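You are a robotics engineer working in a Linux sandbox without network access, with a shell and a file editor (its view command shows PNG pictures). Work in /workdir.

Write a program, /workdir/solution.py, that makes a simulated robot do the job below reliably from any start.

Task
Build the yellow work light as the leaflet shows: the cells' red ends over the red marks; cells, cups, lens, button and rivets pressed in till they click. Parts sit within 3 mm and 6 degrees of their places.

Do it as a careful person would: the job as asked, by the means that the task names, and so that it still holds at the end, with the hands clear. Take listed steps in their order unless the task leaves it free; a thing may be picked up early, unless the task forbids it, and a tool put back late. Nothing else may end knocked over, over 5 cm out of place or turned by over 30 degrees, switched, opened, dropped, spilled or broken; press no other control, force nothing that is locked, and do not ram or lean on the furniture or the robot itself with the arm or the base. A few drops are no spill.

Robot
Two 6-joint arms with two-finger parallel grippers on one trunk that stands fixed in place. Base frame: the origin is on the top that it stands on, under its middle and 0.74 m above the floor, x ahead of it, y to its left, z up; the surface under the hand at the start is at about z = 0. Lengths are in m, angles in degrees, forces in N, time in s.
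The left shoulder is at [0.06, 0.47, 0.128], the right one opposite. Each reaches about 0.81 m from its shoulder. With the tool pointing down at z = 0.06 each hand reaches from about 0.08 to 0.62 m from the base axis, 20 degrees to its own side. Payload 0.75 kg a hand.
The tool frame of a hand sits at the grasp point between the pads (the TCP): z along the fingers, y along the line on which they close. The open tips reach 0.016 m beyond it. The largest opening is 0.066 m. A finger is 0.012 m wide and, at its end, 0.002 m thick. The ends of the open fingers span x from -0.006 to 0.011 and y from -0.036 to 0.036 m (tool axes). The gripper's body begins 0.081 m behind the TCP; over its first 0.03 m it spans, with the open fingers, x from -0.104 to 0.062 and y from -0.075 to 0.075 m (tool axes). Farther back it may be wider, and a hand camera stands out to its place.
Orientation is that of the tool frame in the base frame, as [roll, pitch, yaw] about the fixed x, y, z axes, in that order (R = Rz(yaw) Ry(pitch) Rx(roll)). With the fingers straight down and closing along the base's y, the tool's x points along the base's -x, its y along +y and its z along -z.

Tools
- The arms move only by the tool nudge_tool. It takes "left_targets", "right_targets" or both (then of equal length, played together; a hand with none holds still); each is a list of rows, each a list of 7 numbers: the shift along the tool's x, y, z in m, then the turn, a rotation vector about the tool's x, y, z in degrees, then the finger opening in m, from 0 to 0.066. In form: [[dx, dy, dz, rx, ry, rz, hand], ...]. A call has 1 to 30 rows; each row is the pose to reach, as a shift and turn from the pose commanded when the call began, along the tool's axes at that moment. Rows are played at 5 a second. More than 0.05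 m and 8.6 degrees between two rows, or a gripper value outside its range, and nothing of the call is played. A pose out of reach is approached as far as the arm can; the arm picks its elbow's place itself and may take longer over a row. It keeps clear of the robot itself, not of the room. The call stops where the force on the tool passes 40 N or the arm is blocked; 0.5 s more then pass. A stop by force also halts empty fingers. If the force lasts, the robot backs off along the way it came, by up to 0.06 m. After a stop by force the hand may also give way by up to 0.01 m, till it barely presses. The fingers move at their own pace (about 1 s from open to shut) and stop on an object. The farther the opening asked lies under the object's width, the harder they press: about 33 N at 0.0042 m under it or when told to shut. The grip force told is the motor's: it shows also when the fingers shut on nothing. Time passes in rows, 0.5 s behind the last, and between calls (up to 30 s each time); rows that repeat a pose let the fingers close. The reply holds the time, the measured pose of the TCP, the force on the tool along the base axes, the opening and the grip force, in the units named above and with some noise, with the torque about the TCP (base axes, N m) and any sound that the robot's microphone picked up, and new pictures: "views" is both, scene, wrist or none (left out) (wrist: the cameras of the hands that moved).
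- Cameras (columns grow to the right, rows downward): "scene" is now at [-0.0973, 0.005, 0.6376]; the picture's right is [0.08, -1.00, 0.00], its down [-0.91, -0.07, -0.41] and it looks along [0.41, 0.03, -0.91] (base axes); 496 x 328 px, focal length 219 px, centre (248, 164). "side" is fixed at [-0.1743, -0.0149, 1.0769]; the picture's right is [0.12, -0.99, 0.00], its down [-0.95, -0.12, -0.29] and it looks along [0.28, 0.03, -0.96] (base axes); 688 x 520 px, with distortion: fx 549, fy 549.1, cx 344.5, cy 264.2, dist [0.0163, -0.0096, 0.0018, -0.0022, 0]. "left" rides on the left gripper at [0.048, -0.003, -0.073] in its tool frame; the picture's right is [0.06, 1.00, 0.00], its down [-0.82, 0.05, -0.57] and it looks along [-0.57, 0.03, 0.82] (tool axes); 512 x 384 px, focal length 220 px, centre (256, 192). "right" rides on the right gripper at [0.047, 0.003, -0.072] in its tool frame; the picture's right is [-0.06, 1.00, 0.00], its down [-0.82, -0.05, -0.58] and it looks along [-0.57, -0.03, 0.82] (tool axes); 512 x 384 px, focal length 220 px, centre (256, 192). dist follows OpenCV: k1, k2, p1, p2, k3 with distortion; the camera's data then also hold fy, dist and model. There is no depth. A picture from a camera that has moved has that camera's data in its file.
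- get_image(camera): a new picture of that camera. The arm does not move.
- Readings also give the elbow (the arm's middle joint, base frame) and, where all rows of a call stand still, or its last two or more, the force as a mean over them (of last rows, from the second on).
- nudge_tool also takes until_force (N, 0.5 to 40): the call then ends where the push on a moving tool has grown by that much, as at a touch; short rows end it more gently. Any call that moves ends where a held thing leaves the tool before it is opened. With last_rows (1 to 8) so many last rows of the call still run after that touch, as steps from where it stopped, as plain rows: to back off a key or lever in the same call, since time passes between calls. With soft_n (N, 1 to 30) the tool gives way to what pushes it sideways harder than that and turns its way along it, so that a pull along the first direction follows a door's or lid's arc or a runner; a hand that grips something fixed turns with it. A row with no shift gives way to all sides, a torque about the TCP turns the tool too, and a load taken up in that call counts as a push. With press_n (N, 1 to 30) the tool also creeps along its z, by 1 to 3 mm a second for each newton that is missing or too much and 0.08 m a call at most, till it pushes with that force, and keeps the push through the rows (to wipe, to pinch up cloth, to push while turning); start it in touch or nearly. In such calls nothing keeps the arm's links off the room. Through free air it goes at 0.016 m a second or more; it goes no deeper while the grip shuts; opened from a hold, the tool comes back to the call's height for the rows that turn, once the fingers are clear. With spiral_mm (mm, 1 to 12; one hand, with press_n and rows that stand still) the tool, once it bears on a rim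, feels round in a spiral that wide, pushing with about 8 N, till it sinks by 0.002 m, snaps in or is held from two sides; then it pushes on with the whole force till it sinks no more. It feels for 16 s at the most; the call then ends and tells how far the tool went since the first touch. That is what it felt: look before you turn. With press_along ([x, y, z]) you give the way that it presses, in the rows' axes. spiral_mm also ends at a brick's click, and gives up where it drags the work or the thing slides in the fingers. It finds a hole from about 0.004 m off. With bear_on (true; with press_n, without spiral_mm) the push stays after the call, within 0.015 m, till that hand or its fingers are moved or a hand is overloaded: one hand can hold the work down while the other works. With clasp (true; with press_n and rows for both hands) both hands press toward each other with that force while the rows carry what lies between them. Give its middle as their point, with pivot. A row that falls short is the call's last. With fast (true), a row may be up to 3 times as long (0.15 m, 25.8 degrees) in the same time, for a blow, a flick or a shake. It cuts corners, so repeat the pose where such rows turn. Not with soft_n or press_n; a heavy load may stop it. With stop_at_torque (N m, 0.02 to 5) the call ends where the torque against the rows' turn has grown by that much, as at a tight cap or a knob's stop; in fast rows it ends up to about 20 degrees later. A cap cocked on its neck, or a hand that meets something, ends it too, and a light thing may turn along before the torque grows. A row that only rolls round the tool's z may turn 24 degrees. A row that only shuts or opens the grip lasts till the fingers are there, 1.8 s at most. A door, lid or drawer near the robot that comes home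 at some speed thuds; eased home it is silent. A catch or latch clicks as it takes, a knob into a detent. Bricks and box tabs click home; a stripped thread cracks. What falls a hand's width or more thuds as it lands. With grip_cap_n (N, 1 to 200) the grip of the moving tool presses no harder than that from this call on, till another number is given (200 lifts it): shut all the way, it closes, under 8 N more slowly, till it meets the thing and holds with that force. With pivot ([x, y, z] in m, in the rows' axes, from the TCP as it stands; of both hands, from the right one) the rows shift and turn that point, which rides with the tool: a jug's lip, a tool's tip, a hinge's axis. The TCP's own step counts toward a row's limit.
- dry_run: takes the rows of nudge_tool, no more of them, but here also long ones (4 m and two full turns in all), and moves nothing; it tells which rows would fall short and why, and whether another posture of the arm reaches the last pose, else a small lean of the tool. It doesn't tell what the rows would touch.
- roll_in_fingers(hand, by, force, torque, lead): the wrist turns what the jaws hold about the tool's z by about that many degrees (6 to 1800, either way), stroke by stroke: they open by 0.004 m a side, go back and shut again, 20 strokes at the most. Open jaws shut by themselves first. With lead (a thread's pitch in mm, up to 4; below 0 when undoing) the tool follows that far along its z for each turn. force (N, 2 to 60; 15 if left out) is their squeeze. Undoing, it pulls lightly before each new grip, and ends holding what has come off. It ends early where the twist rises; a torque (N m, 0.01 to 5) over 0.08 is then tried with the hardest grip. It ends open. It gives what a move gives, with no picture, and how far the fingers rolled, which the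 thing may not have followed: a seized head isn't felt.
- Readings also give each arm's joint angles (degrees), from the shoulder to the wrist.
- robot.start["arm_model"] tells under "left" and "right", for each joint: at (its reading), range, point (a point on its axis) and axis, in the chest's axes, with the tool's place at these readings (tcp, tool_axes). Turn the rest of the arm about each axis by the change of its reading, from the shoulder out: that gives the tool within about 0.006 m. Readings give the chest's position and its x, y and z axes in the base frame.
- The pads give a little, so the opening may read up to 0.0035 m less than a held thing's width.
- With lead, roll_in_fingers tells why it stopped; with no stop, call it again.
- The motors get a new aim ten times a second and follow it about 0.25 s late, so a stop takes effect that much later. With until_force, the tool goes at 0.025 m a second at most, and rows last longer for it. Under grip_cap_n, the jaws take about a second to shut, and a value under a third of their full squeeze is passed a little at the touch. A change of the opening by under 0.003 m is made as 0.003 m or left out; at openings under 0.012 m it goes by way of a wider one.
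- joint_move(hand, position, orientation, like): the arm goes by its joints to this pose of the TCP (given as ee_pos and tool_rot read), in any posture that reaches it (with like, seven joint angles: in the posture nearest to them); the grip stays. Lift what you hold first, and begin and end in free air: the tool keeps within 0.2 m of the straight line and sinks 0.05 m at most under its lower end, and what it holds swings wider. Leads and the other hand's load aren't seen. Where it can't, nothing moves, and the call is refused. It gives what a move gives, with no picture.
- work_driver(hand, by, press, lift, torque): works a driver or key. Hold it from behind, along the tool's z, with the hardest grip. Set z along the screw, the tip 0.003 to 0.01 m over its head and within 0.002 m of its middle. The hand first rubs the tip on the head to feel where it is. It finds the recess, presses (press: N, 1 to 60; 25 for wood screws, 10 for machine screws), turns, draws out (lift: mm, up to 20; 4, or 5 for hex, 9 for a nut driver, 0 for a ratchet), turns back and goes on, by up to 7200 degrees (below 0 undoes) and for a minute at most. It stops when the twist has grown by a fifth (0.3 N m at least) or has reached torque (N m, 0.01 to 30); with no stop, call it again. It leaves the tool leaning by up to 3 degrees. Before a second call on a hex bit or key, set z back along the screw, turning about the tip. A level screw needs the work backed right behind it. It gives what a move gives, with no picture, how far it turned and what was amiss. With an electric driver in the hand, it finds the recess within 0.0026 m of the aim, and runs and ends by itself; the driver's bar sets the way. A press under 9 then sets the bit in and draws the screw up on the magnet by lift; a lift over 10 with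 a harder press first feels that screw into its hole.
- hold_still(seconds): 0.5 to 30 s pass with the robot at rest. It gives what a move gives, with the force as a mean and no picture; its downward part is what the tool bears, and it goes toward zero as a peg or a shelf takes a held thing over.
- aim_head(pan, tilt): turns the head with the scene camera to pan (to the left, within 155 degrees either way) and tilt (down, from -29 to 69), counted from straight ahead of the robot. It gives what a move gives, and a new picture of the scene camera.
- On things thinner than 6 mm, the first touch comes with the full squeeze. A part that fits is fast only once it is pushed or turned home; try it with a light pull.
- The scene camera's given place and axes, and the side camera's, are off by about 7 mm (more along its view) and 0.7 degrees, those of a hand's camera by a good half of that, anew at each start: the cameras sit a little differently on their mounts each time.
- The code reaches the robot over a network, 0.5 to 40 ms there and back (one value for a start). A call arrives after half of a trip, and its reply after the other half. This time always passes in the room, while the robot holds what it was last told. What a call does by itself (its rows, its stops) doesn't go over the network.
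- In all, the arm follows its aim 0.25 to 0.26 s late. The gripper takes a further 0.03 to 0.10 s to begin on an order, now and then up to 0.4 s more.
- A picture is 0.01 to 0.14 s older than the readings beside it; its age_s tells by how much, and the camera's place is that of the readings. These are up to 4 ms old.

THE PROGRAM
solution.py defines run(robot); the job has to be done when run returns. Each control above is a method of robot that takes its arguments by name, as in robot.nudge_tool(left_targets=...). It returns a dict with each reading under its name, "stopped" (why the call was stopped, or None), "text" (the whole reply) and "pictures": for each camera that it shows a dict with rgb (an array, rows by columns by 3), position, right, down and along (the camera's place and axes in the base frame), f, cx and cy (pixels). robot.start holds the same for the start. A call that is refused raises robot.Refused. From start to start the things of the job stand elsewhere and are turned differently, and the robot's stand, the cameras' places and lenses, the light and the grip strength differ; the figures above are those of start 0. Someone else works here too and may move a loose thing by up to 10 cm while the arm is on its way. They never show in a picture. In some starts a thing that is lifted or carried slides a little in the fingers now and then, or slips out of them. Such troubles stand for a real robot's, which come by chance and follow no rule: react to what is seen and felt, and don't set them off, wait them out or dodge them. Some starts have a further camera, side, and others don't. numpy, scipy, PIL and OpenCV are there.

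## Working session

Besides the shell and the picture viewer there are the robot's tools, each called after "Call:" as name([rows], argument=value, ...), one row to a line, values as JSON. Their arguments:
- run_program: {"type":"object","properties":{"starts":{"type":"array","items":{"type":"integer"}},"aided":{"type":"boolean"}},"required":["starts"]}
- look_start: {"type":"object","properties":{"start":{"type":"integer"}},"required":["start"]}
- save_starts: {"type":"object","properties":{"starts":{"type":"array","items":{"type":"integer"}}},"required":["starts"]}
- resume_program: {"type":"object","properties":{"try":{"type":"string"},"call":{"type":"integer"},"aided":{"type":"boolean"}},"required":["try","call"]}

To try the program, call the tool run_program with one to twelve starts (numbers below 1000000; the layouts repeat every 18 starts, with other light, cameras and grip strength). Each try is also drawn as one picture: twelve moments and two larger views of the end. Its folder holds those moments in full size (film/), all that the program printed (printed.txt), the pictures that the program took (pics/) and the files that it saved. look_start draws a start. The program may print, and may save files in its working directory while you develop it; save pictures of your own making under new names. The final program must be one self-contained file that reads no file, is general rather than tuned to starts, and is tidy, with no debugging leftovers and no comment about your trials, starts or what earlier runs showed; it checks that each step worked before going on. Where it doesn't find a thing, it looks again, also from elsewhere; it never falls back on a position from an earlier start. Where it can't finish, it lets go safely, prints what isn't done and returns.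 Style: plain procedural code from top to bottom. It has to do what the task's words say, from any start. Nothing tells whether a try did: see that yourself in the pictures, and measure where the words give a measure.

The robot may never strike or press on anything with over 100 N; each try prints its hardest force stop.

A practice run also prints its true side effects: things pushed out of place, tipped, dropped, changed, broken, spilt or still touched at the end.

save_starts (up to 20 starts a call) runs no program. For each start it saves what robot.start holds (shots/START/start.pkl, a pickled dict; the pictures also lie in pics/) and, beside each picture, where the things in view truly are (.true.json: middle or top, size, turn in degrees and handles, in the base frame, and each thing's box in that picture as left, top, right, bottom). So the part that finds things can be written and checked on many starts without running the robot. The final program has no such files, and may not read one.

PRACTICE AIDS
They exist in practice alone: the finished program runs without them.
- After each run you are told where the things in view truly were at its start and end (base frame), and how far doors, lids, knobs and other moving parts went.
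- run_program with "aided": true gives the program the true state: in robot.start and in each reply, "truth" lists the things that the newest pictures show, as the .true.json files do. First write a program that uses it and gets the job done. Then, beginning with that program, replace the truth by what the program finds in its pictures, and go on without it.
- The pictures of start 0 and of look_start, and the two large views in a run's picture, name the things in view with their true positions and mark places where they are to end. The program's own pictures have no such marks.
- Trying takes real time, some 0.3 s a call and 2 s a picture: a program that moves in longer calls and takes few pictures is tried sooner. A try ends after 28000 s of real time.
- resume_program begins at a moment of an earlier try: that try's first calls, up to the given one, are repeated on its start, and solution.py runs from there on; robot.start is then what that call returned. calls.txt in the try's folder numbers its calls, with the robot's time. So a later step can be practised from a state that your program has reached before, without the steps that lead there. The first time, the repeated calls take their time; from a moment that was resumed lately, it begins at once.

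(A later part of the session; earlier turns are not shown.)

Call:
run_program(starts=[44,45,46,47,48,49,50,51,52,53,54,55], aided=true)

```text
start 44: the program ran to its end; ended at 1160 s after 651 calls; force stops 0; side effects: none; picture: runs/018_start44/film.png
truly, at the start (base frame, m): work light back middle [0.336, -0.081, 0.022], turned -104.0 degrees; switch board middle [0.436, -0.148, 0.012], turned -9.0 degrees; lamp strip middle [0.318, -0.482, 0.006], turned -7.0 degrees; work light front middle [0.494, -0.32, 0.017], turned -85.0 degrees; lithium cell middle [0.425, 0.046, 0.009], turned 74.0 degrees; lithium cell middle [0.41, 0.189, 0.009], turned -106.0 degrees; beam cup middle [0.485, 0.003, 0.008], turned -22.0 degrees; beam cup middle [0.119, -0.19, 0.008], turned -67.0 degrees; beam cup middle [0.291, -0.312, 0.008], turned 47.0 degrees; beam cup middle [0.215, -0.204, 0.008], turned -113.0 degrees; bar lens middle [0.506, -0.123, 0.006], turned 95.0 degrees; rubber button middle [0.221, 0.365, 0.009], turned 136.0 degrees; push rivet middle [0.178, 0.252, 0.006], turned 168.0 degrees; push rivet middle [0.246, -0.123, 0.006], turned 135.0 degrees; push rivet middle [0.212, -0.011, 0.006], turned 151.0 degrees; push rivet middle [0.136, 0.229, 0.006], turned 52.0 degrees
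truly, at the end (base frame, m): work light back middle [0.25, -0.042, 0.022], turned -167.0 degrees; lamp strip middle [0.267, -0.039, 0.025], turned -167.0 degrees; work light front middle [0.25, -0.042, 0.031], turned -167.0 degrees; lithium cell middle [0.236, -0.046, 0.014], turned -167.0 degrees; lithium cell middle [0.308, -0.029, 0.014], turned -167.0 degrees; beam cup middle [0.217, -0.05, 0.036], turned -129.0 degrees; beam cup middle [0.284, -0.035, 0.036], turned -113.0 degrees; beam cup middle [0.317, -0.028, 0.036], turned 16.0 degrees; beam cup middle [0.251, -0.043, 0.036], turned -155.0 degrees; bar lens middle [0.267, -0.038, 0.051], turned 13.0 degrees; rubber button middle [0.178, -0.059, 0.049], turned -2.0 degrees; push rivet middle [0.348, -0.04, 0.046], turned 44.0 degrees; push rivet middle [0.161, -0.082, 0.046], turned -87.0 degrees; push rivet middle [0.339, -0.003, 0.046], turned 29.0 degrees; push rivet middle [0.152, -0.045, 0.046], turned 75.0 degrees; key torch middle [0.284, -0.79, 0.011], turned 71.0 degrees
Trying again: the back has moved
Trying again: the back is not in the fingers
The work light is built.
651  1160 END cpu 49

start 45: the program ran to its end; ended at 1669 s after 957 calls; force stops 5, the hardest at 44 N; side effects: none; picture: runs/018_start45/film.png
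truly, at the start (base frame, m): work light back middle [0.186, -0.089, 0.022], turned -84.0 degrees; switch board middle [0.022, 0.125, 0.012], turned 158.0 degrees; lamp strip middle [0.121, -0.301, 0.006], turned -152.0 degrees; work light front middle [0.316, -0.476, 0.017], turned 143.0 degrees; lithium cell middle [0.352, 0.326, 0.009], turned 54.0 degrees; lithium cell middle [0.06, 0.221, 0.009], turned 139.0 degrees; beam cup middle [0.335, -0.043, 0.008], turned -149.0 degrees; beam cup middle [0.295, -0.16, 0.008], turned -145.0 degrees; beam cup middle [0.064, -0.188, 0.008], turned 73.0 degrees; beam cup middle [0.491, -0.34, 0.008], turned -77.0 degrees; bar lens middle [0.39, 0.084, 0.006], turned -81.0 degrees; rubber button middle [0.283, -0.085, 0.009], turned 137.0 degrees; push rivet middle [0.252, 0.017, 0.006], turned 47.0 degrees; push rivet middle [0.352, -0.128, 0.006], turned 130.0 degrees; push rivet middle [0.101, -0.034, 0.006], turned 10.0 degrees; push rivet middle [0.281, 0.058, 0.006], turned 21.0 degrees
truly, at the end (base frame, m): work light back middle [0.173, -0.111, 0.022], turned -85.0 degrees; switch board middle [0.181, -0.184, 0.034], turned -85.0 degrees; lamp strip middle [0.172, -0.093, 0.025], turned -85.0 degrees; work light front middle [0.174, -0.11, 0.031], turned -84.0 degrees; lithium cell middle [0.175, -0.125, 0.013], turned -85.0 degrees; lithium cell middle [0.168, -0.052, 0.013], turned -85.0 degrees; beam cup middle [0.177, -0.144, 0.036], turned 82.0 degrees; beam cup middle [0.171, -0.076, 0.036], turned -108.0 degrees; beam cup middle [0.167, -0.043, 0.036], turned 80.0 degrees; bar lens middle [0.172, -0.093, 0.051], turned -84.0 degrees; rubber button middle [0.181, -0.184, 0.049], turned -8.0 degrees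; push rivet middle [0.201, -0.204, 0.046], turned 51.0 degrees; push rivet middle [0.164, -0.208, 0.046], turned -52.0 degrees; push rivet middle [0.145, -0.017, 0.046], turned 46.0 degrees; push rivet middle [0.183, -0.013, 0.046], turned 21.0 degrees; parts stand middle [0.202, 0.235, 0.011], turned -75.0 degrees
Trying again: the lens is not in the fingers
Trying again: the lens is not in the fingers
The work light is built.
957  1669 END cpu 56

start 46: the program ran to its end; ended at 1132 s after 633 calls; force stops 0; side effects: none; picture: runs/018_start46/film.png
truly, at the start (base frame, m): work light back middle [0.335, -0.045, 0.022], turned -93.0 degrees; switch board middle [0.464, 0.26, 0.012], turned -71.0 degrees; lamp strip middle [0.268, -0.268, 0.006], turned -167.0 degrees; work light front middle [0.442, -0.385, 0.017], turned 80.0 degrees; lithium cell middle [0.154, 0.342, 0.009], turned 174.0 degrees; lithium cell middle [0.199, -0.001, 0.009], turned -108.0 degrees; beam cup middle [0.265, -0.13, 0.008], turned -53.0 degrees; beam cup middle [0.402, -0.175, 0.008], turned 106.0 degrees; beam cup middle [0.562, -0.34, 0.008], turned -62.0 degrees; beam cup middle [0.312, -0.394, 0.008], turned -140.0 degrees; bar lens middle [0.407, 0.089, 0.006], turned 85.0 degrees; rubber button middle [0.373, 0.191, 0.009], turned -77.0 degrees; push rivet middle [0.157, 0.062, 0.006], turned -137.0 degrees; push rivet middle [0.178, 0.16, 0.006], turned 166.0 degrees; push rivet middle [0.302, -0.189, 0.006], turned -135.0 degrees; push rivet middle [0.188, -0.173, 0.006], turned 143.0 degrees
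truly, at the end (base frame, m): work light back middle [0.24, -0.032, 0.022], turned 12.0 degrees; switch board middle [0.312, -0.016, 0.034], turned 13.0 degrees; lamp strip middle [0.223, -0.035, 0.025], turned 12.0 degrees; work light front middle [0.24, -0.032, 0.031], turned 12.0 degrees; lithium cell middle [0.253, -0.029, 0.013], turned 13.0 degrees; lithium cell middle [0.182, -0.045, 0.014], turned 13.0 degrees; beam cup middle [0.206, -0.039, 0.036], turned 67.0 degrees; beam cup middle [0.24, -0.031, 0.036], turned 104.0 degrees; beam cup middle [0.273, -0.024, 0.036], turned -35.0 degrees; beam cup middle [0.173, -0.046, 0.036], turned 38.0 degrees; bar lens middle [0.223, -0.036, 0.051], turned 12.0 degrees; rubber button middle [0.312, -0.016, 0.049], turned -19.0 degrees; push rivet middle [0.329, 0.007, 0.046], turned 163.0 degrees; push rivet middle [0.142, -0.034, 0.046], turned -118.0 degrees; push rivet middle [0.337, -0.03, 0.046], turned -52.0 degrees; push rivet middle [0.15, -0.071, 0.046], turned -120.0 degrees
Trying again: the cell has moved
The work light is built.
633  1132 END cpu 41

start 47: the program ran to its end; ended at 1173 s after 645 calls; force stops 0; side effects: none; picture: runs/018_start47/film.png
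truly, at the start (base frame, m): work light back middle [0.338, -0.051, 0.022], turned -85.0 degrees; switch board middle [0.461, 0.311, 0.012], turned 123.0 degrees; lamp strip middle [0.186, -0.275, 0.006], turned 172.0 degrees; work light front middle [0.289, -0.452, 0.017], turned -143.0 degrees; lithium cell middle [0.401, 0.082, 0.009], turned 92.0 degrees; lithium cell middle [0.094, 0.266, 0.009], turned 34.0 degrees; beam cup middle [0.232, -0.004, 0.008], turned 4.0 degrees; beam cup middle [0.177, -0.031, 0.008], turned -150.0 degrees; beam cup middle [0.53, -0.405, 0.008], turned 71.0 degrees; beam cup middle [0.248, -0.151, 0.008], turned -26.0 degrees; bar lens middle [0.472, 0.067, 0.006], turned -87.0 degrees; rubber button middle [0.272, -0.036, 0.009], turned -96.0 degrees; push rivet middle [0.467, -0.093, 0.006], turned 72.0 degrees; push rivet middle [0.126, 0.033, 0.006], turned -105.0 degrees; push rivet middle [0.21, 0.102, 0.006], turned 142.0 degrees; push rivet middle [0.477, 0.2, 0.006], turned 55.0 degrees
truly, at the end (base frame, m): work light back middle [0.232, 0.037, 0.022], turned -14.0 degrees; switch board middle [0.304, 0.019, 0.034], turned 166.0 degrees; lamp strip middle [0.216, 0.041, 0.025], turned -14.0 degrees; work light front middle [0.233, 0.037, 0.031], turned -14.0 degrees; lithium cell middle [0.246, 0.033, 0.013], turned -14.0 degrees; lithium cell middle [0.175, 0.051, 0.014], turned -14.0 degrees; beam cup middle [0.167, 0.053, 0.036], turned 94.0 degrees; beam cup middle [0.233, 0.037, 0.036], turned -117.0 degrees; beam cup middle [0.266, 0.029, 0.036], turned 72.0 degrees; beam cup middle [0.2, 0.045, 0.036], turned 66.0 degrees; bar lens middle [0.216, 0.041, 0.051], turned 166.0 degrees; rubber button middle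 [0.304, 0.019, 0.049], turned -33.0 degrees; push rivet middle [0.33, 0.032, 0.046], turned -43.0 degrees; push rivet middle [0.135, 0.042, 0.046], turned 150.0 degrees; push rivet middle [0.144, 0.079, 0.046], turned 145.0 degrees; push rivet middle [0.321, -0.005, 0.046], turned 53.0 degrees
The work light is built.
645  1173 END cpu 47

start 48: the program ran to its end; ended at 695 s after 379 calls; force stops 2, the hardest at 43 N; side effects: none; picture: runs/018_start48/film.png
truly, at the start (base frame, m): work light back middle [0.353, 0.195, 0.022], turned -97.0 degrees; switch board middle [0.423, 0.002, 0.012], turned -27.0 degrees; lamp strip middle [0.335, -0.019, 0.006], turned 86.0 degrees; work light front middle [0.43, -0.2, 0.017], turned -171.0 degrees; lithium cell middle [0.229, 0.545, 0.009], turned 157.0 degrees; lithium cell middle [0.475, 0.285, 0.009], turned 57.0 degrees; beam cup middle [0.176, 0.039, 0.008], turned -48.0 degrees; beam cup middle [0.449, 0.198, 0.008], turned 109.0 degrees; beam cup middle [0.485, -0.035, 0.008], turned 90.0 degrees; beam cup middle [0.257, -0.26, 0.008], turned -178.0 degrees; bar lens middle [0.272, 0.209, 0.006], turned 95.0 degrees; rubber button middle [0.368, 0.495, 0.009], turned 47.0 degrees; push rivet middle [0.424, 0.36, 0.006], turned -151.0 degrees; push rivet middle [0.504, 0.162, 0.006], turned 66.0 degrees; push rivet middle [0.24, 0.064, 0.006], turned 141.0 degrees; push rivet middle [0.465, 0.069, 0.006], turned 106.0 degrees
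truly, at the end (base frame, m): work light back middle [0.463, 0.279, 0.03], turned 54.0 degrees; switch board middle [0.423, 0.002, 0.012], turned -27.0 degrees; lamp strip middle [0.134, 0.159, 0.006], turned -30.0 degrees; work light front middle [0.43, -0.2, 0.017], turned -171.0 degrees; lithium cell middle [0.431, 0.229, 0.022], turned 54.0 degrees; lithium cell middle [0.472, 0.29, 0.028], turned 57.0 degrees; beam cup middle [0.176, 0.039, 0.008], turned -48.0 degrees; beam cup middle [0.449, 0.197, 0.011], turned 106.0 degrees; beam cup middle [0.485, -0.035, 0.008], turned 90.0 degrees; beam cup middle [0.257, -0.26, 0.008], turned -178.0 degrees; bar lens middle [0.272, 0.209, 0.006], turned 95.0 degrees; rubber button middle [0.368, 0.495, 0.009], turned 47.0 degrees; push rivet middle [0.424, 0.36, 0.006], turned -151.0 degrees; push rivet middle [0.504, 0.162, 0.006], turned 66.0 degrees; push rivet middle [0.24, 0.064, 0.006], turned 141.0 degrees; push rivet middle [0.465, 0.069, 0.006], turned 106.0 degrees
Trying again: stopped in row 5 (left hand): the held thing left the tool; the commanded pose is now the measured one
Trying again: the light is not where it was
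Trying again: the light is not in sight
Trying again: the light is not in sight
Trying again: the light is not in sight
Trying again: the light is not in sight
Trying again: the light is not in sight
Trying again: the light is not in sight
Not done: cell, switch, strip, cup, cup, cup, cup, front, lens, button, rivet, rivet, rivet, rivet
379   695 END cpu 53

start 49: the program ran to its end; ended at 485 s after 272 calls; force stops 1, the hardest at 46 N; side effects: none; picture: runs/018_start49/film.png
truly, at the start (base frame, m): work light back middle [0.142, 0.129, 0.022], turned -106.0 degrees; switch board middle [-0.018, 0.191, 0.012], turned 32.0 degrees; lamp strip middle [0.186, -0.163, 0.006], turned -61.0 degrees; work light front middle [0.391, -0.254, 0.017], turned 40.0 degrees; lithium cell middle [0.36, 0.271, 0.009], turned 28.0 degrees; lithium cell middle [0.242, 0.332, 0.014], turned 149.0 degrees; beam cup middle [0.209, -0.393, 0.008], turned 160.0 degrees; beam cup middle [0.252, 0.166, 0.008], turned -151.0 degrees; beam cup middle [0.356, -0.072, 0.008], turned -80.0 degrees; beam cup middle [0.014, -0.088, 0.008], turned 72.0 degrees; bar lens middle [0.335, 0.037, 0.006], turned -155.0 degrees; rubber button middle [-0.018, 0.282, 0.009], turned 97.0 degrees; push rivet middle [0.47, 0.395, 0.006], turned -113.0 degrees; push rivet middle [0.422, 0.229, 0.006], turned 23.0 degrees; push rivet middle [0.345, 0.113, 0.006], turned -61.0 degrees; push rivet middle [0.33, 0.201, 0.006], turned 93.0 degrees
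truly, at the end (base frame, m): work light back middle [0.162, 0.055, 0.022], turned -11.0 degrees; switch board middle [-0.018, 0.191, 0.012], turned 32.0 degrees; lamp strip middle [0.186, -0.163, 0.006], turned -61.0 degrees; work light front middle [0.391, -0.254, 0.017], turned 40.0 degrees; lithium cell middle [0.13, -0.04, 0.009], turned 61.0 degrees; lithium cell middle [0.104, 0.066, 0.013], turned -11.0 degrees; beam cup middle [0.209, -0.393, 0.008], turned 160.0 degrees; beam cup middle [0.252, 0.166, 0.008], turned -151.0 degrees; beam cup middle [0.356, -0.072, 0.008], turned -80.0 degrees; beam cup middle [0.014, -0.088, 0.008], turned 72.0 degrees; bar lens middle [0.37, 0.402, 0.006], turned -149.0 degrees; rubber button middle [-0.018, 0.282, 0.009], turned 97.0 degrees; push rivet middle [0.47, 0.395, 0.006], turned -113.0 degrees; push rivet middle [0.345, 0.113, 0.006], turned -62.0 degrees; push rivet middle [0.33, 0.201, 0.006], turned 93.0 degrees; key torch middle [0.284, -0.69, 0.011], turned 71.0 degrees
Trying again: the light is not where it was
Trying again: the light is not in sight
Trying again: the light is not in sight
Trying again: the light is not in sight
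Trying again: the light is not in sight
Trying again: the light is not in sight
Trying again: the light is not in sight
Trying again: the light is not in sight
Not done: cell, switch, strip, cup, cup, cup, cup, front, lens, button, rivet, rivet, rivet, rivet
272   485 END cpu 29

start 50: the program ran to its end; ended at 1197 s after 671 calls; force stops 1, the hardest at 45 N; side effects: none; picture: runs/018_start50/film.png
truly, at the start (base frame, m): work light back middle [0.18, 0.036, 0.022], turned 156.0 degrees; switch board middle [0.434, -0.072, 0.012], turned -84.0 degrees; lamp strip middle [0.067, -0.089, 0.006], turned -175.0 degrees; work light front middle [0.434, -0.365, 0.017], turned -1.0 degrees; lithium cell middle [0.218, 0.43, 0.009], turned -155.0 degrees; lithium cell middle [0.059, 0.191, 0.009], turned -63.0 degrees; beam cup middle [0.269, -0.31, 0.008], turned 106.0 degrees; beam cup middle [0.188, -0.111, 0.008], turned -28.0 degrees; beam cup middle [0.267, -0.228, 0.008], turned 152.0 degrees; beam cup middle [0.214, -0.351, 0.008], turned 17.0 degrees; bar lens middle [0.329, -0.146, 0.006], turned 179.0 degrees; rubber button middle [0.276, 0.157, 0.009], turned -123.0 degrees; push rivet middle [0.323, 0.136, 0.006], turned 13.0 degrees; push rivet middle [0.191, 0.224, 0.012], turned -94.0 degrees; push rivet middle [0.417, 0.05, 0.006], turned 28.0 degrees; push rivet middle [0.396, 0.265, 0.006], turned 124.0 degrees
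truly, at the end (base frame, m): work light back middle [0.237, 0.027, 0.022], turned 166.0 degrees; switch board middle [0.165, 0.045, 0.034], turned -14.0 degrees; lamp strip middle [0.253, 0.023, 0.025], turned 166.0 degrees; work light front middle [0.237, 0.027, 0.031], turned 166.0 degrees; lithium cell middle [0.294, 0.013, 0.014], turned 166.0 degrees; lithium cell middle [0.223, 0.031, 0.013], turned 166.0 degrees; beam cup middle [0.269, 0.019, 0.036], turned 62.0 degrees; beam cup middle [0.204, 0.035, 0.036], turned 60.0 degrees; beam cup middle [0.237, 0.027, 0.036], turned -134.0 degrees; beam cup middle [0.302, 0.01, 0.036], turned -44.0 degrees; bar lens middle [0.254, 0.023, 0.051], turned 166.0 degrees; rubber button middle [0.165, 0.045, 0.049], turned 88.0 degrees; push rivet middle [0.148, 0.069, 0.046], turned 121.0 degrees; push rivet middle [0.334, 0.022, 0.046], turned 79.0 degrees; push rivet middle [0.139, 0.033, 0.046], turned 135.0 degrees; push rivet middle [0.325, -0.015, 0.046], turned 16.0 degrees
The work light is built.
671  1197 END cpu 44

start 51: the program ran to its end; ended at 1506 s after 803 calls; force stops 0; side effects: none; picture: runs/018_start51/film.png
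truly, at the start (base frame, m): work light back middle [0.272, 0.02, 0.022], turned 82.0 degrees; switch board middle [0.081, 0.051, 0.012], turned -157.0 degrees; lamp strip middle [0.111, -0.244, 0.006], turned 138.0 degrees; work light front middle [0.362, -0.214, 0.017], turned -77.0 degrees; lithium cell middle [0.32, 0.201, 0.009], turned -19.0 degrees; lithium cell middle [-0.034, 0.164, 0.009], turned 52.0 degrees; beam cup middle [0.15, -0.077, 0.008], turned 159.0 degrees; beam cup middle [0.275, -0.136, 0.008], turned -131.0 degrees; beam cup middle [0.146, -0.367, 0.008], turned 102.0 degrees; beam cup middle [0.408, -0.38, 0.008], turned 102.0 degrees; bar lens middle [0.372, -0.006, 0.006], turned -88.0 degrees; rubber button middle [0.329, 0.327, 0.009], turned -36.0 degrees; push rivet middle [0.38, 0.2, 0.006], turned 120.0 degrees; push rivet middle [0.175, 0.36, 0.006], turned -81.0 degrees; push rivet middle [0.189, 0.42, 0.006], turned 29.0 degrees; push rivet middle [0.161, 0.044, 0.006], turned 69.0 degrees
truly, at the end (base frame, m): work light back middle [0.239, 0.026, 0.022], turned 152.0 degrees; switch board middle [0.173, 0.06, 0.034], turned 152.0 degrees; lamp strip middle [0.254, 0.018, 0.025], turned 152.0 degrees; work light front middle [0.238, 0.026, 0.031], turned 152.0 degrees; lithium cell middle [0.226, 0.033, 0.013], turned 152.0 degrees; lithium cell middle [0.291, -0.001, 0.013], turned 152.0 degrees; beam cup middle [0.209, 0.042, 0.036], turned -125.0 degrees; beam cup middle [0.239, 0.026, 0.036], turned -24.0 degrees; beam cup middle [0.299, -0.006, 0.036], turned 29.0 degrees; beam cup middle [0.269, 0.01, 0.036], turned 74.0 degrees; bar lens middle [0.253, 0.018, 0.051], turned -28.0 degrees; rubber button middle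 [0.173, 0.06, 0.049], turned 145.0 degrees; push rivet middle [0.163, 0.088, 0.046], turned 111.0 degrees; push rivet middle [0.315, -0.035, 0.046], turned 58.0 degrees; push rivet middle [0.145, 0.054, 0.046], turned 152.0 degrees; push rivet middle [0.332, -0.002, 0.046], turned -55.0 degrees
Trying again: the back has moved
Trying again: the arm does not come onto its pose
Trying again: the arm does not come onto its pose
Trying again: the arm does not come onto its pose
Trying again: the arm does not come onto its pose
Trying again: the arm does not come onto its pose
Trying again: the arm does not come onto its pose
The work light is built.
803  1506 END cpu 103

start 52: the program ran to its end; ended at 1344 s after 732 calls; force stops 1, the hardest at 41 N; side effects: none; picture: runs/018_start52/film.png
truly, at the start (base frame, m): work light back middle [0.286, 0.068, 0.022], turned 158.0 degrees; switch board middle [0.407, 0.203, 0.012], turned 20.0 degrees; lamp strip middle [0.132, -0.101, 0.006], turned 92.0 degrees; work light front middle [0.404, -0.327, 0.017], turned 76.0 degrees; lithium cell middle [0.228, 0.215, 0.015], turned 78.0 degrees; lithium cell middle [0.36, 0.424, 0.009], turned 177.0 degrees; beam cup middle [0.212, -0.035, 0.008], turned 56.0 degrees; beam cup middle [0.355, -0.477, 0.008], turned -22.0 degrees; beam cup middle [0.311, -0.119, 0.008], turned -45.0 degrees; beam cup middle [0.228, -0.249, 0.008], turned -176.0 degrees; bar lens middle [0.447, 0.001, 0.006], turned 78.0 degrees; rubber button middle [0.087, 0.235, 0.009], turned 151.0 degrees; push rivet middle [0.317, 0.258, 0.006], turned 37.0 degrees; push rivet middle [0.396, 0.316, 0.006], turned -19.0 degrees; push rivet middle [0.311, -0.037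, 0.006], turned -123.0 degrees; push rivet middle [0.282, 0.375, 0.006], turned 71.0 degrees
truly, at the end (base frame, m): work light back middle [0.239, 0.031, 0.022], turned -16.0 degrees; switch board middle [0.31, 0.01, 0.034], turned -16.0 degrees; lamp strip middle [0.224, 0.036, 0.025], turned -17.0 degrees; work light front middle [0.24, 0.032, 0.031], turned -16.0 degrees; lithium cell middle [0.183, 0.048, 0.013], turned -16.0 degrees; lithium cell middle [0.253, 0.027, 0.014], turned -16.0 degrees; beam cup middle [0.273, 0.022, 0.036], turned 115.0 degrees; beam cup middle [0.207, 0.041, 0.036], turned 127.0 degrees; beam cup middle [0.24, 0.031, 0.036], turned -92.0 degrees; beam cup middle [0.175, 0.051, 0.036], turned -73.0 degrees; bar lens middle [0.223, 0.036, 0.051], turned 164.0 degrees; rubber button middle [0.31, 0.01, 0.049], turned -135.0 degrees; push rivet middle [0.326, -0.014, 0.046], turned 31.0 degrees; push rivet middle [0.337, 0.022, 0.046], turned -136.0 degrees; push rivet middle [0.142, 0.04, 0.046], turned 120.0 degrees; push rivet middle [0.153, 0.077, 0.046], turned 120.0 degrees
The work light is built.
732  1344 END cpu 48

start 53: the program ran to its end; ended at 1373 s after 770 calls; force stops 0; side effects: none; picture: runs/018_start53/film.png
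truly, at the start (base frame, m): work light back middle [0.279, -0.048, 0.022], turned 85.0 degrees; switch board middle [0.361, 0.227, 0.012], turned 62.0 degrees; lamp strip middle [0.114, -0.25, 0.006], turned 2.0 degrees; work light front middle [0.421, -0.332, 0.017], turned 3.0 degrees; lithium cell middle [0.071, 0.325, 0.009], turned 39.0 degrees; lithium cell middle [0.491, 0.301, 0.009], turned -162.0 degrees; beam cup middle [0.366, -0.23, 0.008], turned -142.0 degrees; beam cup middle [0.253, 0.111, 0.008], turned 29.0 degrees; beam cup middle [0.365, -0.019, 0.008], turned -176.0 degrees; beam cup middle [0.298, -0.204, 0.008], turned 1.0 degrees; bar lens middle [0.423, 0.105, 0.006], turned -68.0 degrees; rubber button middle [0.494, 0.252, 0.009], turned -136.0 degrees; push rivet middle [0.346, 0.101, 0.006], turned 20.0 degrees; push rivet middle [0.334, 0.324, 0.006], turned 91.0 degrees; push rivet middle [0.144, 0.077, 0.006], turned 43.0 degrees; push rivet middle [0.129, 0.178, 0.006], turned 125.0 degrees
truly, at the end (base frame, m): work light back middle [0.218, -0.024, 0.022], turned -151.0 degrees; lamp strip middle [0.232, -0.017, 0.025], turned -152.0 degrees; work light front middle [0.218, -0.025, 0.031], turned -151.0 degrees; lithium cell middle [0.27, 0.004, 0.013], turned -151.0 degrees; lithium cell middle [0.206, -0.031, 0.014], turned -152.0 degrees; beam cup middle [0.247, -0.008, 0.036], turned -144.0 degrees; beam cup middle [0.218, -0.025, 0.036], turned -15.0 degrees; beam cup middle [0.188, -0.041, 0.036], turned -28.0 degrees; beam cup middle [0.277, 0.008, 0.036], turned -5.0 degrees; bar lens middle [0.232, -0.017, 0.051], turned 29.0 degrees; rubber button middle [0.153, -0.06, 0.049], turned -31.0 degrees; push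 rivet middle [0.143, -0.087, 0.046], turned -119.0 degrees; push rivet middle [0.293, 0.038, 0.046], turned 27.0 degrees; push rivet middle [0.125, -0.054, 0.046], turned 59.0 degrees; push rivet middle [0.311, 0.005, 0.046], turned -35.0 degrees; parts stand middle [0.248, 0.26, 0.011], turned -90.0 degrees
Trying again: stopped in row 13 (right hand): the held thing left the tool; the commanded pose is now the measured one
Trying again: the arm does not come onto its pose
Trying again: the arm does not come onto its pose
Trying again: the arm does not come onto its pose
Trying again: the arm does not come onto its pose
Trying again: the arm does not come onto its pose
Trying again: stopped in row 3 (left hand): the held thing left the tool; the commanded pose is now the measured one
The work light is built.
770  1373 END cpu 49

start 54: the program ran to its end; ended at 721 s after 396 calls; force stops 0; side effects: none; picture: runs/018_start54/film.png
truly, at the start (base frame, m): work light back middle [0.325, -0.036, 0.022], turned -90.0 degrees; switch board middle [0.17, 0.152, 0.012], turned -168.0 degrees; lamp strip middle [0.297, -0.383, 0.006], turned 84.0 degrees; work light front middle [0.378, -0.296, 0.017], turned -93.0 degrees; lithium cell middle [0.161, 0.041, 0.009], turned -40.0 degrees; lithium cell middle [0.086, 0.139, 0.009], turned 151.0 degrees; beam cup middle [0.428, -0.112, 0.008], turned -114.0 degrees; beam cup middle [0.475, -0.359, 0.008], turned -175.0 degrees; beam cup middle [0.193, -0.353, 0.008], turned 179.0 degrees; beam cup middle [0.051, -0.259, 0.008], turned -10.0 degrees; bar lens middle [0.432, 0.115, 0.006], turned 61.0 degrees; rubber button middle [0.384, 0.225, 0.009], turned 130.0 degrees; push rivet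 middle [0.086, 0.344, 0.006], turned 54.0 degrees; push rivet middle [0.336, 0.332, 0.006], turned -4.0 degrees; push rivet middle [0.316, 0.141, 0.006], turned -116.0 degrees; push rivet middle [0.329, 0.151, 0.006], turned 24.0 degrees
truly, at the end (base frame, m): work light back middle [0.245, -0.039, 0.022], turned 14.0 degrees; switch board middle [0.316, -0.021, 0.034], turned -166.0 degrees; lamp strip middle [0.229, -0.043, 0.025], turned 14.0 degrees; work light front middle [0.378, -0.296, 0.017], turned -93.0 degrees; lithium cell middle [0.258, -0.036, 0.013], turned 14.0 degrees; lithium cell middle [0.188, -0.054, 0.014], turned 14.0 degrees; beam cup middle [0.428, -0.112, 0.008], turned -114.0 degrees; beam cup middle [0.245, -0.039, 0.036], turned -131.0 degrees; beam cup middle [0.179, -0.056, 0.036], turned -30.0 degrees; beam cup middle [0.212, -0.047, 0.036], turned 67.0 degrees; bar lens middle [0.432, 0.115, 0.006], turned 61.0 degrees; rubber button middle [0.384, 0.225, 0.009], turned 130.0 degrees; push rivet middle [0.086, 0.344, 0.006], turned 54.0 degrees; push rivet middle [0.336, 0.332, 0.006], turned -4.0 degrees; push rivet middle [0.316, 0.141, 0.006], turned -116.0 degrees; push rivet middle [0.329, 0.151, 0.006], turned 24.0 degrees
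Not done: cup, front, lens, button, rivet, rivet, rivet, rivet
396   721 END cpu 34

start 55: the program ran to its end; ended at 959 s after 539 calls; force stops 0; side effects: none; picture: runs/018_start55/film.png
truly, at the start (base frame, m): work light back middle [0.362, -0.215, 0.022], turned -103.0 degrees; switch board middle [0.493, -0.003, 0.012], turned -18.0 degrees; lamp strip middle [0.363, -0.432, 0.006], turned 1.0 degrees; work light front middle [0.48, -0.214, 0.017], turned -91.0 degrees; lithium cell middle [0.312, 0.254, 0.009], turned 157.0 degrees; lithium cell middle [0.552, 0.255, 0.009], turned 30.0 degrees; beam cup middle [0.187, -0.103, 0.008], turned -22.0 degrees; beam cup middle [0.384, -0.052, 0.008], turned -5.0 degrees; beam cup middle [0.219, -0.388, 0.008], turned 120.0 degrees; beam cup middle [0.118, -0.204, 0.008], turned -44.0 degrees; bar lens middle [0.493, 0.143, 0.006], turned -94.0 degrees; rubber button middle [0.468, -0.062, 0.009], turned 13.0 degrees; push rivet middle [0.246, 0.22, 0.006], turned -169.0 degrees; push rivet middle [0.257, 0.148, 0.012], turned 16.0 degrees; push rivet middle [0.368, 0.059, 0.006], turned -150.0 degrees; push rivet middle [0.423, 0.247, 0.006], turned -113.0 degrees
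truly, at the end (base frame, m): work light back middle [0.171, 0.057, 0.022], turned -90.0 degrees; switch board middle [0.171, -0.016, 0.034], turned -90.0 degrees; lamp strip middle [0.171, 0.074, 0.025], turned -91.0 degrees; work light front middle [0.171, 0.057, 0.031], turned -90.0 degrees; lithium cell middle [0.172, 0.116, 0.013], turned -91.0 degrees; lithium cell middle [0.171, 0.043, 0.013], turned -91.0 degrees; beam cup middle [0.171, 0.057, 0.036], turned -23.0 degrees; beam cup middle [0.171, 0.023, 0.036], turned -125.0 degrees; beam cup middle [0.172, 0.125, 0.036], turned 179.0 degrees; beam cup middle [0.172, 0.091, 0.036], turned -45.0 degrees; bar lens middle [0.171, 0.074, 0.051], turned -91.0 degrees; rubber button middle [0.171, -0.016, 0.049], turned 28.0 degrees; push rivet middle [0.153, 0.153, 0.046], turned -174.0 degrees; push rivet middle [0.191, 0.153, 0.046], turned 27.0 degrees; push rivet middle [0.19, -0.039, 0.046], turned 15.0 degrees; push rivet middle [0.152, -0.039, 0.046], turned 43.0 degrees
The work light is built.
539   959 END cpu 37
```

```bash
cd /workdir; for s in 44 45 48 49 51 53 54; do echo "== $s"; grep -E "TROUBLE|RESULT|TEXT|CRASH|False" runs/018_start$s/trace.txt | grep -v "heard: snap" | grep -v "hold False" | cut -c1-220 | head -24; done; cat tools/tr.sh
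```

```text
== 44
 26    61  site [238. -36.  15.] [(2, 'rivet', False)]
 55   112 TROUBLE Trying again: the back has moved
 78   154    TEXT stopped in row 1 (right hand): the held thing left the tool; the commanded pose is now the measured one
 81   160 TROUBLE Trying again: the back is not in the fingers
651  1160 RESULT The work light is built.
== 45
128   248    TEXT stopped in row 3 (right hand): the force on the tool passed its limit at 43 N (the readings are from after the stop); the commanded pose is now the measured one
192   341    TEXT stopped in row 3 (right hand): the force on the tool passed its limit at 42 N (the readings are from after the stop); the commanded pose is now the measured one
252   433    TEXT stopped in row 3 (right hand): the force on the tool passed its limit at 44 N (the readings are from after the stop); the commanded pose is now the measured one
315   524    TEXT stopped in row 3 (right hand): the force on the tool passed its limit at 42 N (the readings are from after the stop); the commanded pose is now the measured one
358   613    TEXT the left tool went since the first touch: [-0.0001, 0.0007, -0.0024]
382   648    TEXT stopped in row 3 (right hand): the force on the tool passed its limit at 42 N (the readings are from after the stop); the commanded pose is now the measured one
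648  1099    TEXT the left tool went since the first touch: [0.0002, 0.0033, -0.0001]
674  1145 TROUBLE Trying again: the lens is not in the fingers
687  1170 TROUBLE Trying again: the lens is not in the fingers
725  1247    TEXT the right tool went since the first touch: [-0.0041, 0.0015, -0.0006]
866  1504    TEXT the left tool went since the first touch: [0.0002, 0.0007, -0.0063] | stopped in row 2 (left hand): it sank and bears again, or is held from two sides; the commanded pose is now the measured one
957  1669 RESULT The work light is built.
== 48
 25    59  site [238. -36.  15.] [(-26, 'strip', False)]
 40    88    TEXT stopped in row 5 (left hand): the held thing left the tool; the commanded pose is now the measured one
 40    88 TROUBLE Trying again: stopped in row 5 (left hand): the held thing left the tool; the commanded pose is now the measured one
 43    92  site [238. -36.  15.] [(-26, 'strip', False)]
186   365    TEXT the left tool went since the first touch: [0.0002, -0.0006, -0.0011]
219   412    TEXT stopped in row 3 (left hand): the force on the tool passed its limit at 43 N (the readings are from after the stop); the commanded pose is now the measured one
286   516    TEXT stopped in row 3 (right hand): the force on the tool passed its limit at 43 N (the readings are from after the stop); the commanded pose is now the measured one
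331   590 TROUBLE Trying again: the light is not where it was
348   623 TROUBLE Trying again: the light is not in sight
354   635 TROUBLE Trying again: the light is not in sight
360   648 TROUBLE Trying again: the light is not in sight
366   661 TROUBLE Trying again: the light is not in sight
372   674 TROUBLE Trying again: the light is not in sight
378   687 TROUBLE Trying again: the light is not in sight
379   695 RESULT Not done: cell, switch, strip, cup, cup, cup, cup, front, lens, button, rivet, rivet, rivet, rivet
== 49
 26    60  site [238.  36. 165.] [(-30, 'lens', False)]
188   340    TEXT stopped in row 3 (left hand): the force on the tool passed its limit at 46 N (the readings are from after the stop); the commanded pose is now the measured one
215   385 TROUBLE Trying again: the light is not where it was
235   426 TROUBLE Trying again: the light is not in sight
241   435 TROUBLE Trying again: the light is not in sight
247   444 TROUBLE Trying again: the light is not in sight
253   453 TROUBLE Trying again: the light is not in sight
259   462 TROUBLE Trying again: the light is not in sight
265   471 TROUBLE Trying again: the light is not in sight
271   480 TROUBLE Trying again: the light is not in sight
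272   485 RESULT Not done: cell, switch, strip, cup, cup, cup, cup, front, lens, button, rivet, rivet, rivet, rivet
== 51
 25    61  site [226.  24. 150.] [(-15, 'rivet', False), (18, 'lens', False), (36, 'switch', False)]
 27    68  site [226. -24.  30.] [(-27, 'cup', True), (18, 'lens', False)]
 53   114 TROUBLE Trying again: the back has moved
419   766    TEXT the left tool went since the first touch: [-0.0001, 0.0007, -0.0003]
525   974 TROUBLE Trying again: the arm does not come onto its pose
586  1099    TEXT the right tool went since the first touch: [-0.0002, 0.0005, -0.0088] | stopped in row 2 (right hand): it sank and bears again, or is held from two sides; the commanded pose is now the measured one
637  1191    TEXT the left tool went since the first touch: [0.0, 0.0016, -0.0121] | stopped in row 2 (left hand): it sank and bears again, or is held from two sides; the commanded pose is now the measured one
665  1243 TROUBLE Trying again: the arm does not come onto its pose
681  1276 TROUBLE Trying again: the arm does not come onto its pose
697  1309 TROUBLE Trying again: the arm does not come onto its pose
713  1342 TROUBLE Trying again: the arm does not come onto its pose
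729  1374 TROUBLE Trying again: the arm does not come onto its pose
803  1506 RESULT The work light is built.
== 53
 25    59  site [238. -36.  15.] [(18, 'cup', False)]
 42    91    TEXT stopped in row 13 (right hand): the held thing left the tool; the commanded pose is now the measured one
 42    91 TROUBLE Trying again: stopped in row 13 (right hand): the held thing left the tool; the commanded pose is now the measured one
106   214 TROUBLE Trying again: the arm does not come onto its pose
121   244 TROUBLE Trying again: the arm does not come onto its pose
136   273 TROUBLE Trying again: the arm does not come onto its pose
151   303 TROUBLE Trying again: the arm does not come onto its pose
166   333 TROUBLE Trying again: the arm does not come onto its pose
184   363    TEXT stopped in row 3 (left hand): the held thing left the tool; the commanded pose is now the measured one
184   363 TROUBLE Trying again: stopped in row 3 (left hand): the held thing left the tool; the commanded pose is now the measured one
770  1373 RESULT The work light is built.
== 54
 25    58  site [238. -36.  15.] [(37, 'cell', False)]
260   464  inspect cup False
300   535  inspect cup False
311   556  inspect cup False
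316   567  inspect cup False
325   583  inspect cup False
336   603  inspect cup False
348   626  inspect cup False
363   653  inspect cup False
378   685  inspect cup False
395   716  inspect cup False
396   721 RESULT Not done: cup, front, lens, button, rivet, rivet, rivet, rivet
#!/bin/bash
# tr.sh RUN START FROM TO [pattern] [width]
sed 's/  */ /g; s/\[ /[/g; s/ \]/]/g; s/-0\. /0 /g; s/0\. /0 /g; s/ [0-9.]*s$//; s/ miss \[.*//' /workdir/runs/$(printf %03d $1)_start$2/trace.txt | awk -v a=$3 -v b=$4 '$1+0>=a && $1+0<=b' | grep -E "${5:-.}" | cut -c1-${6:-170}
```

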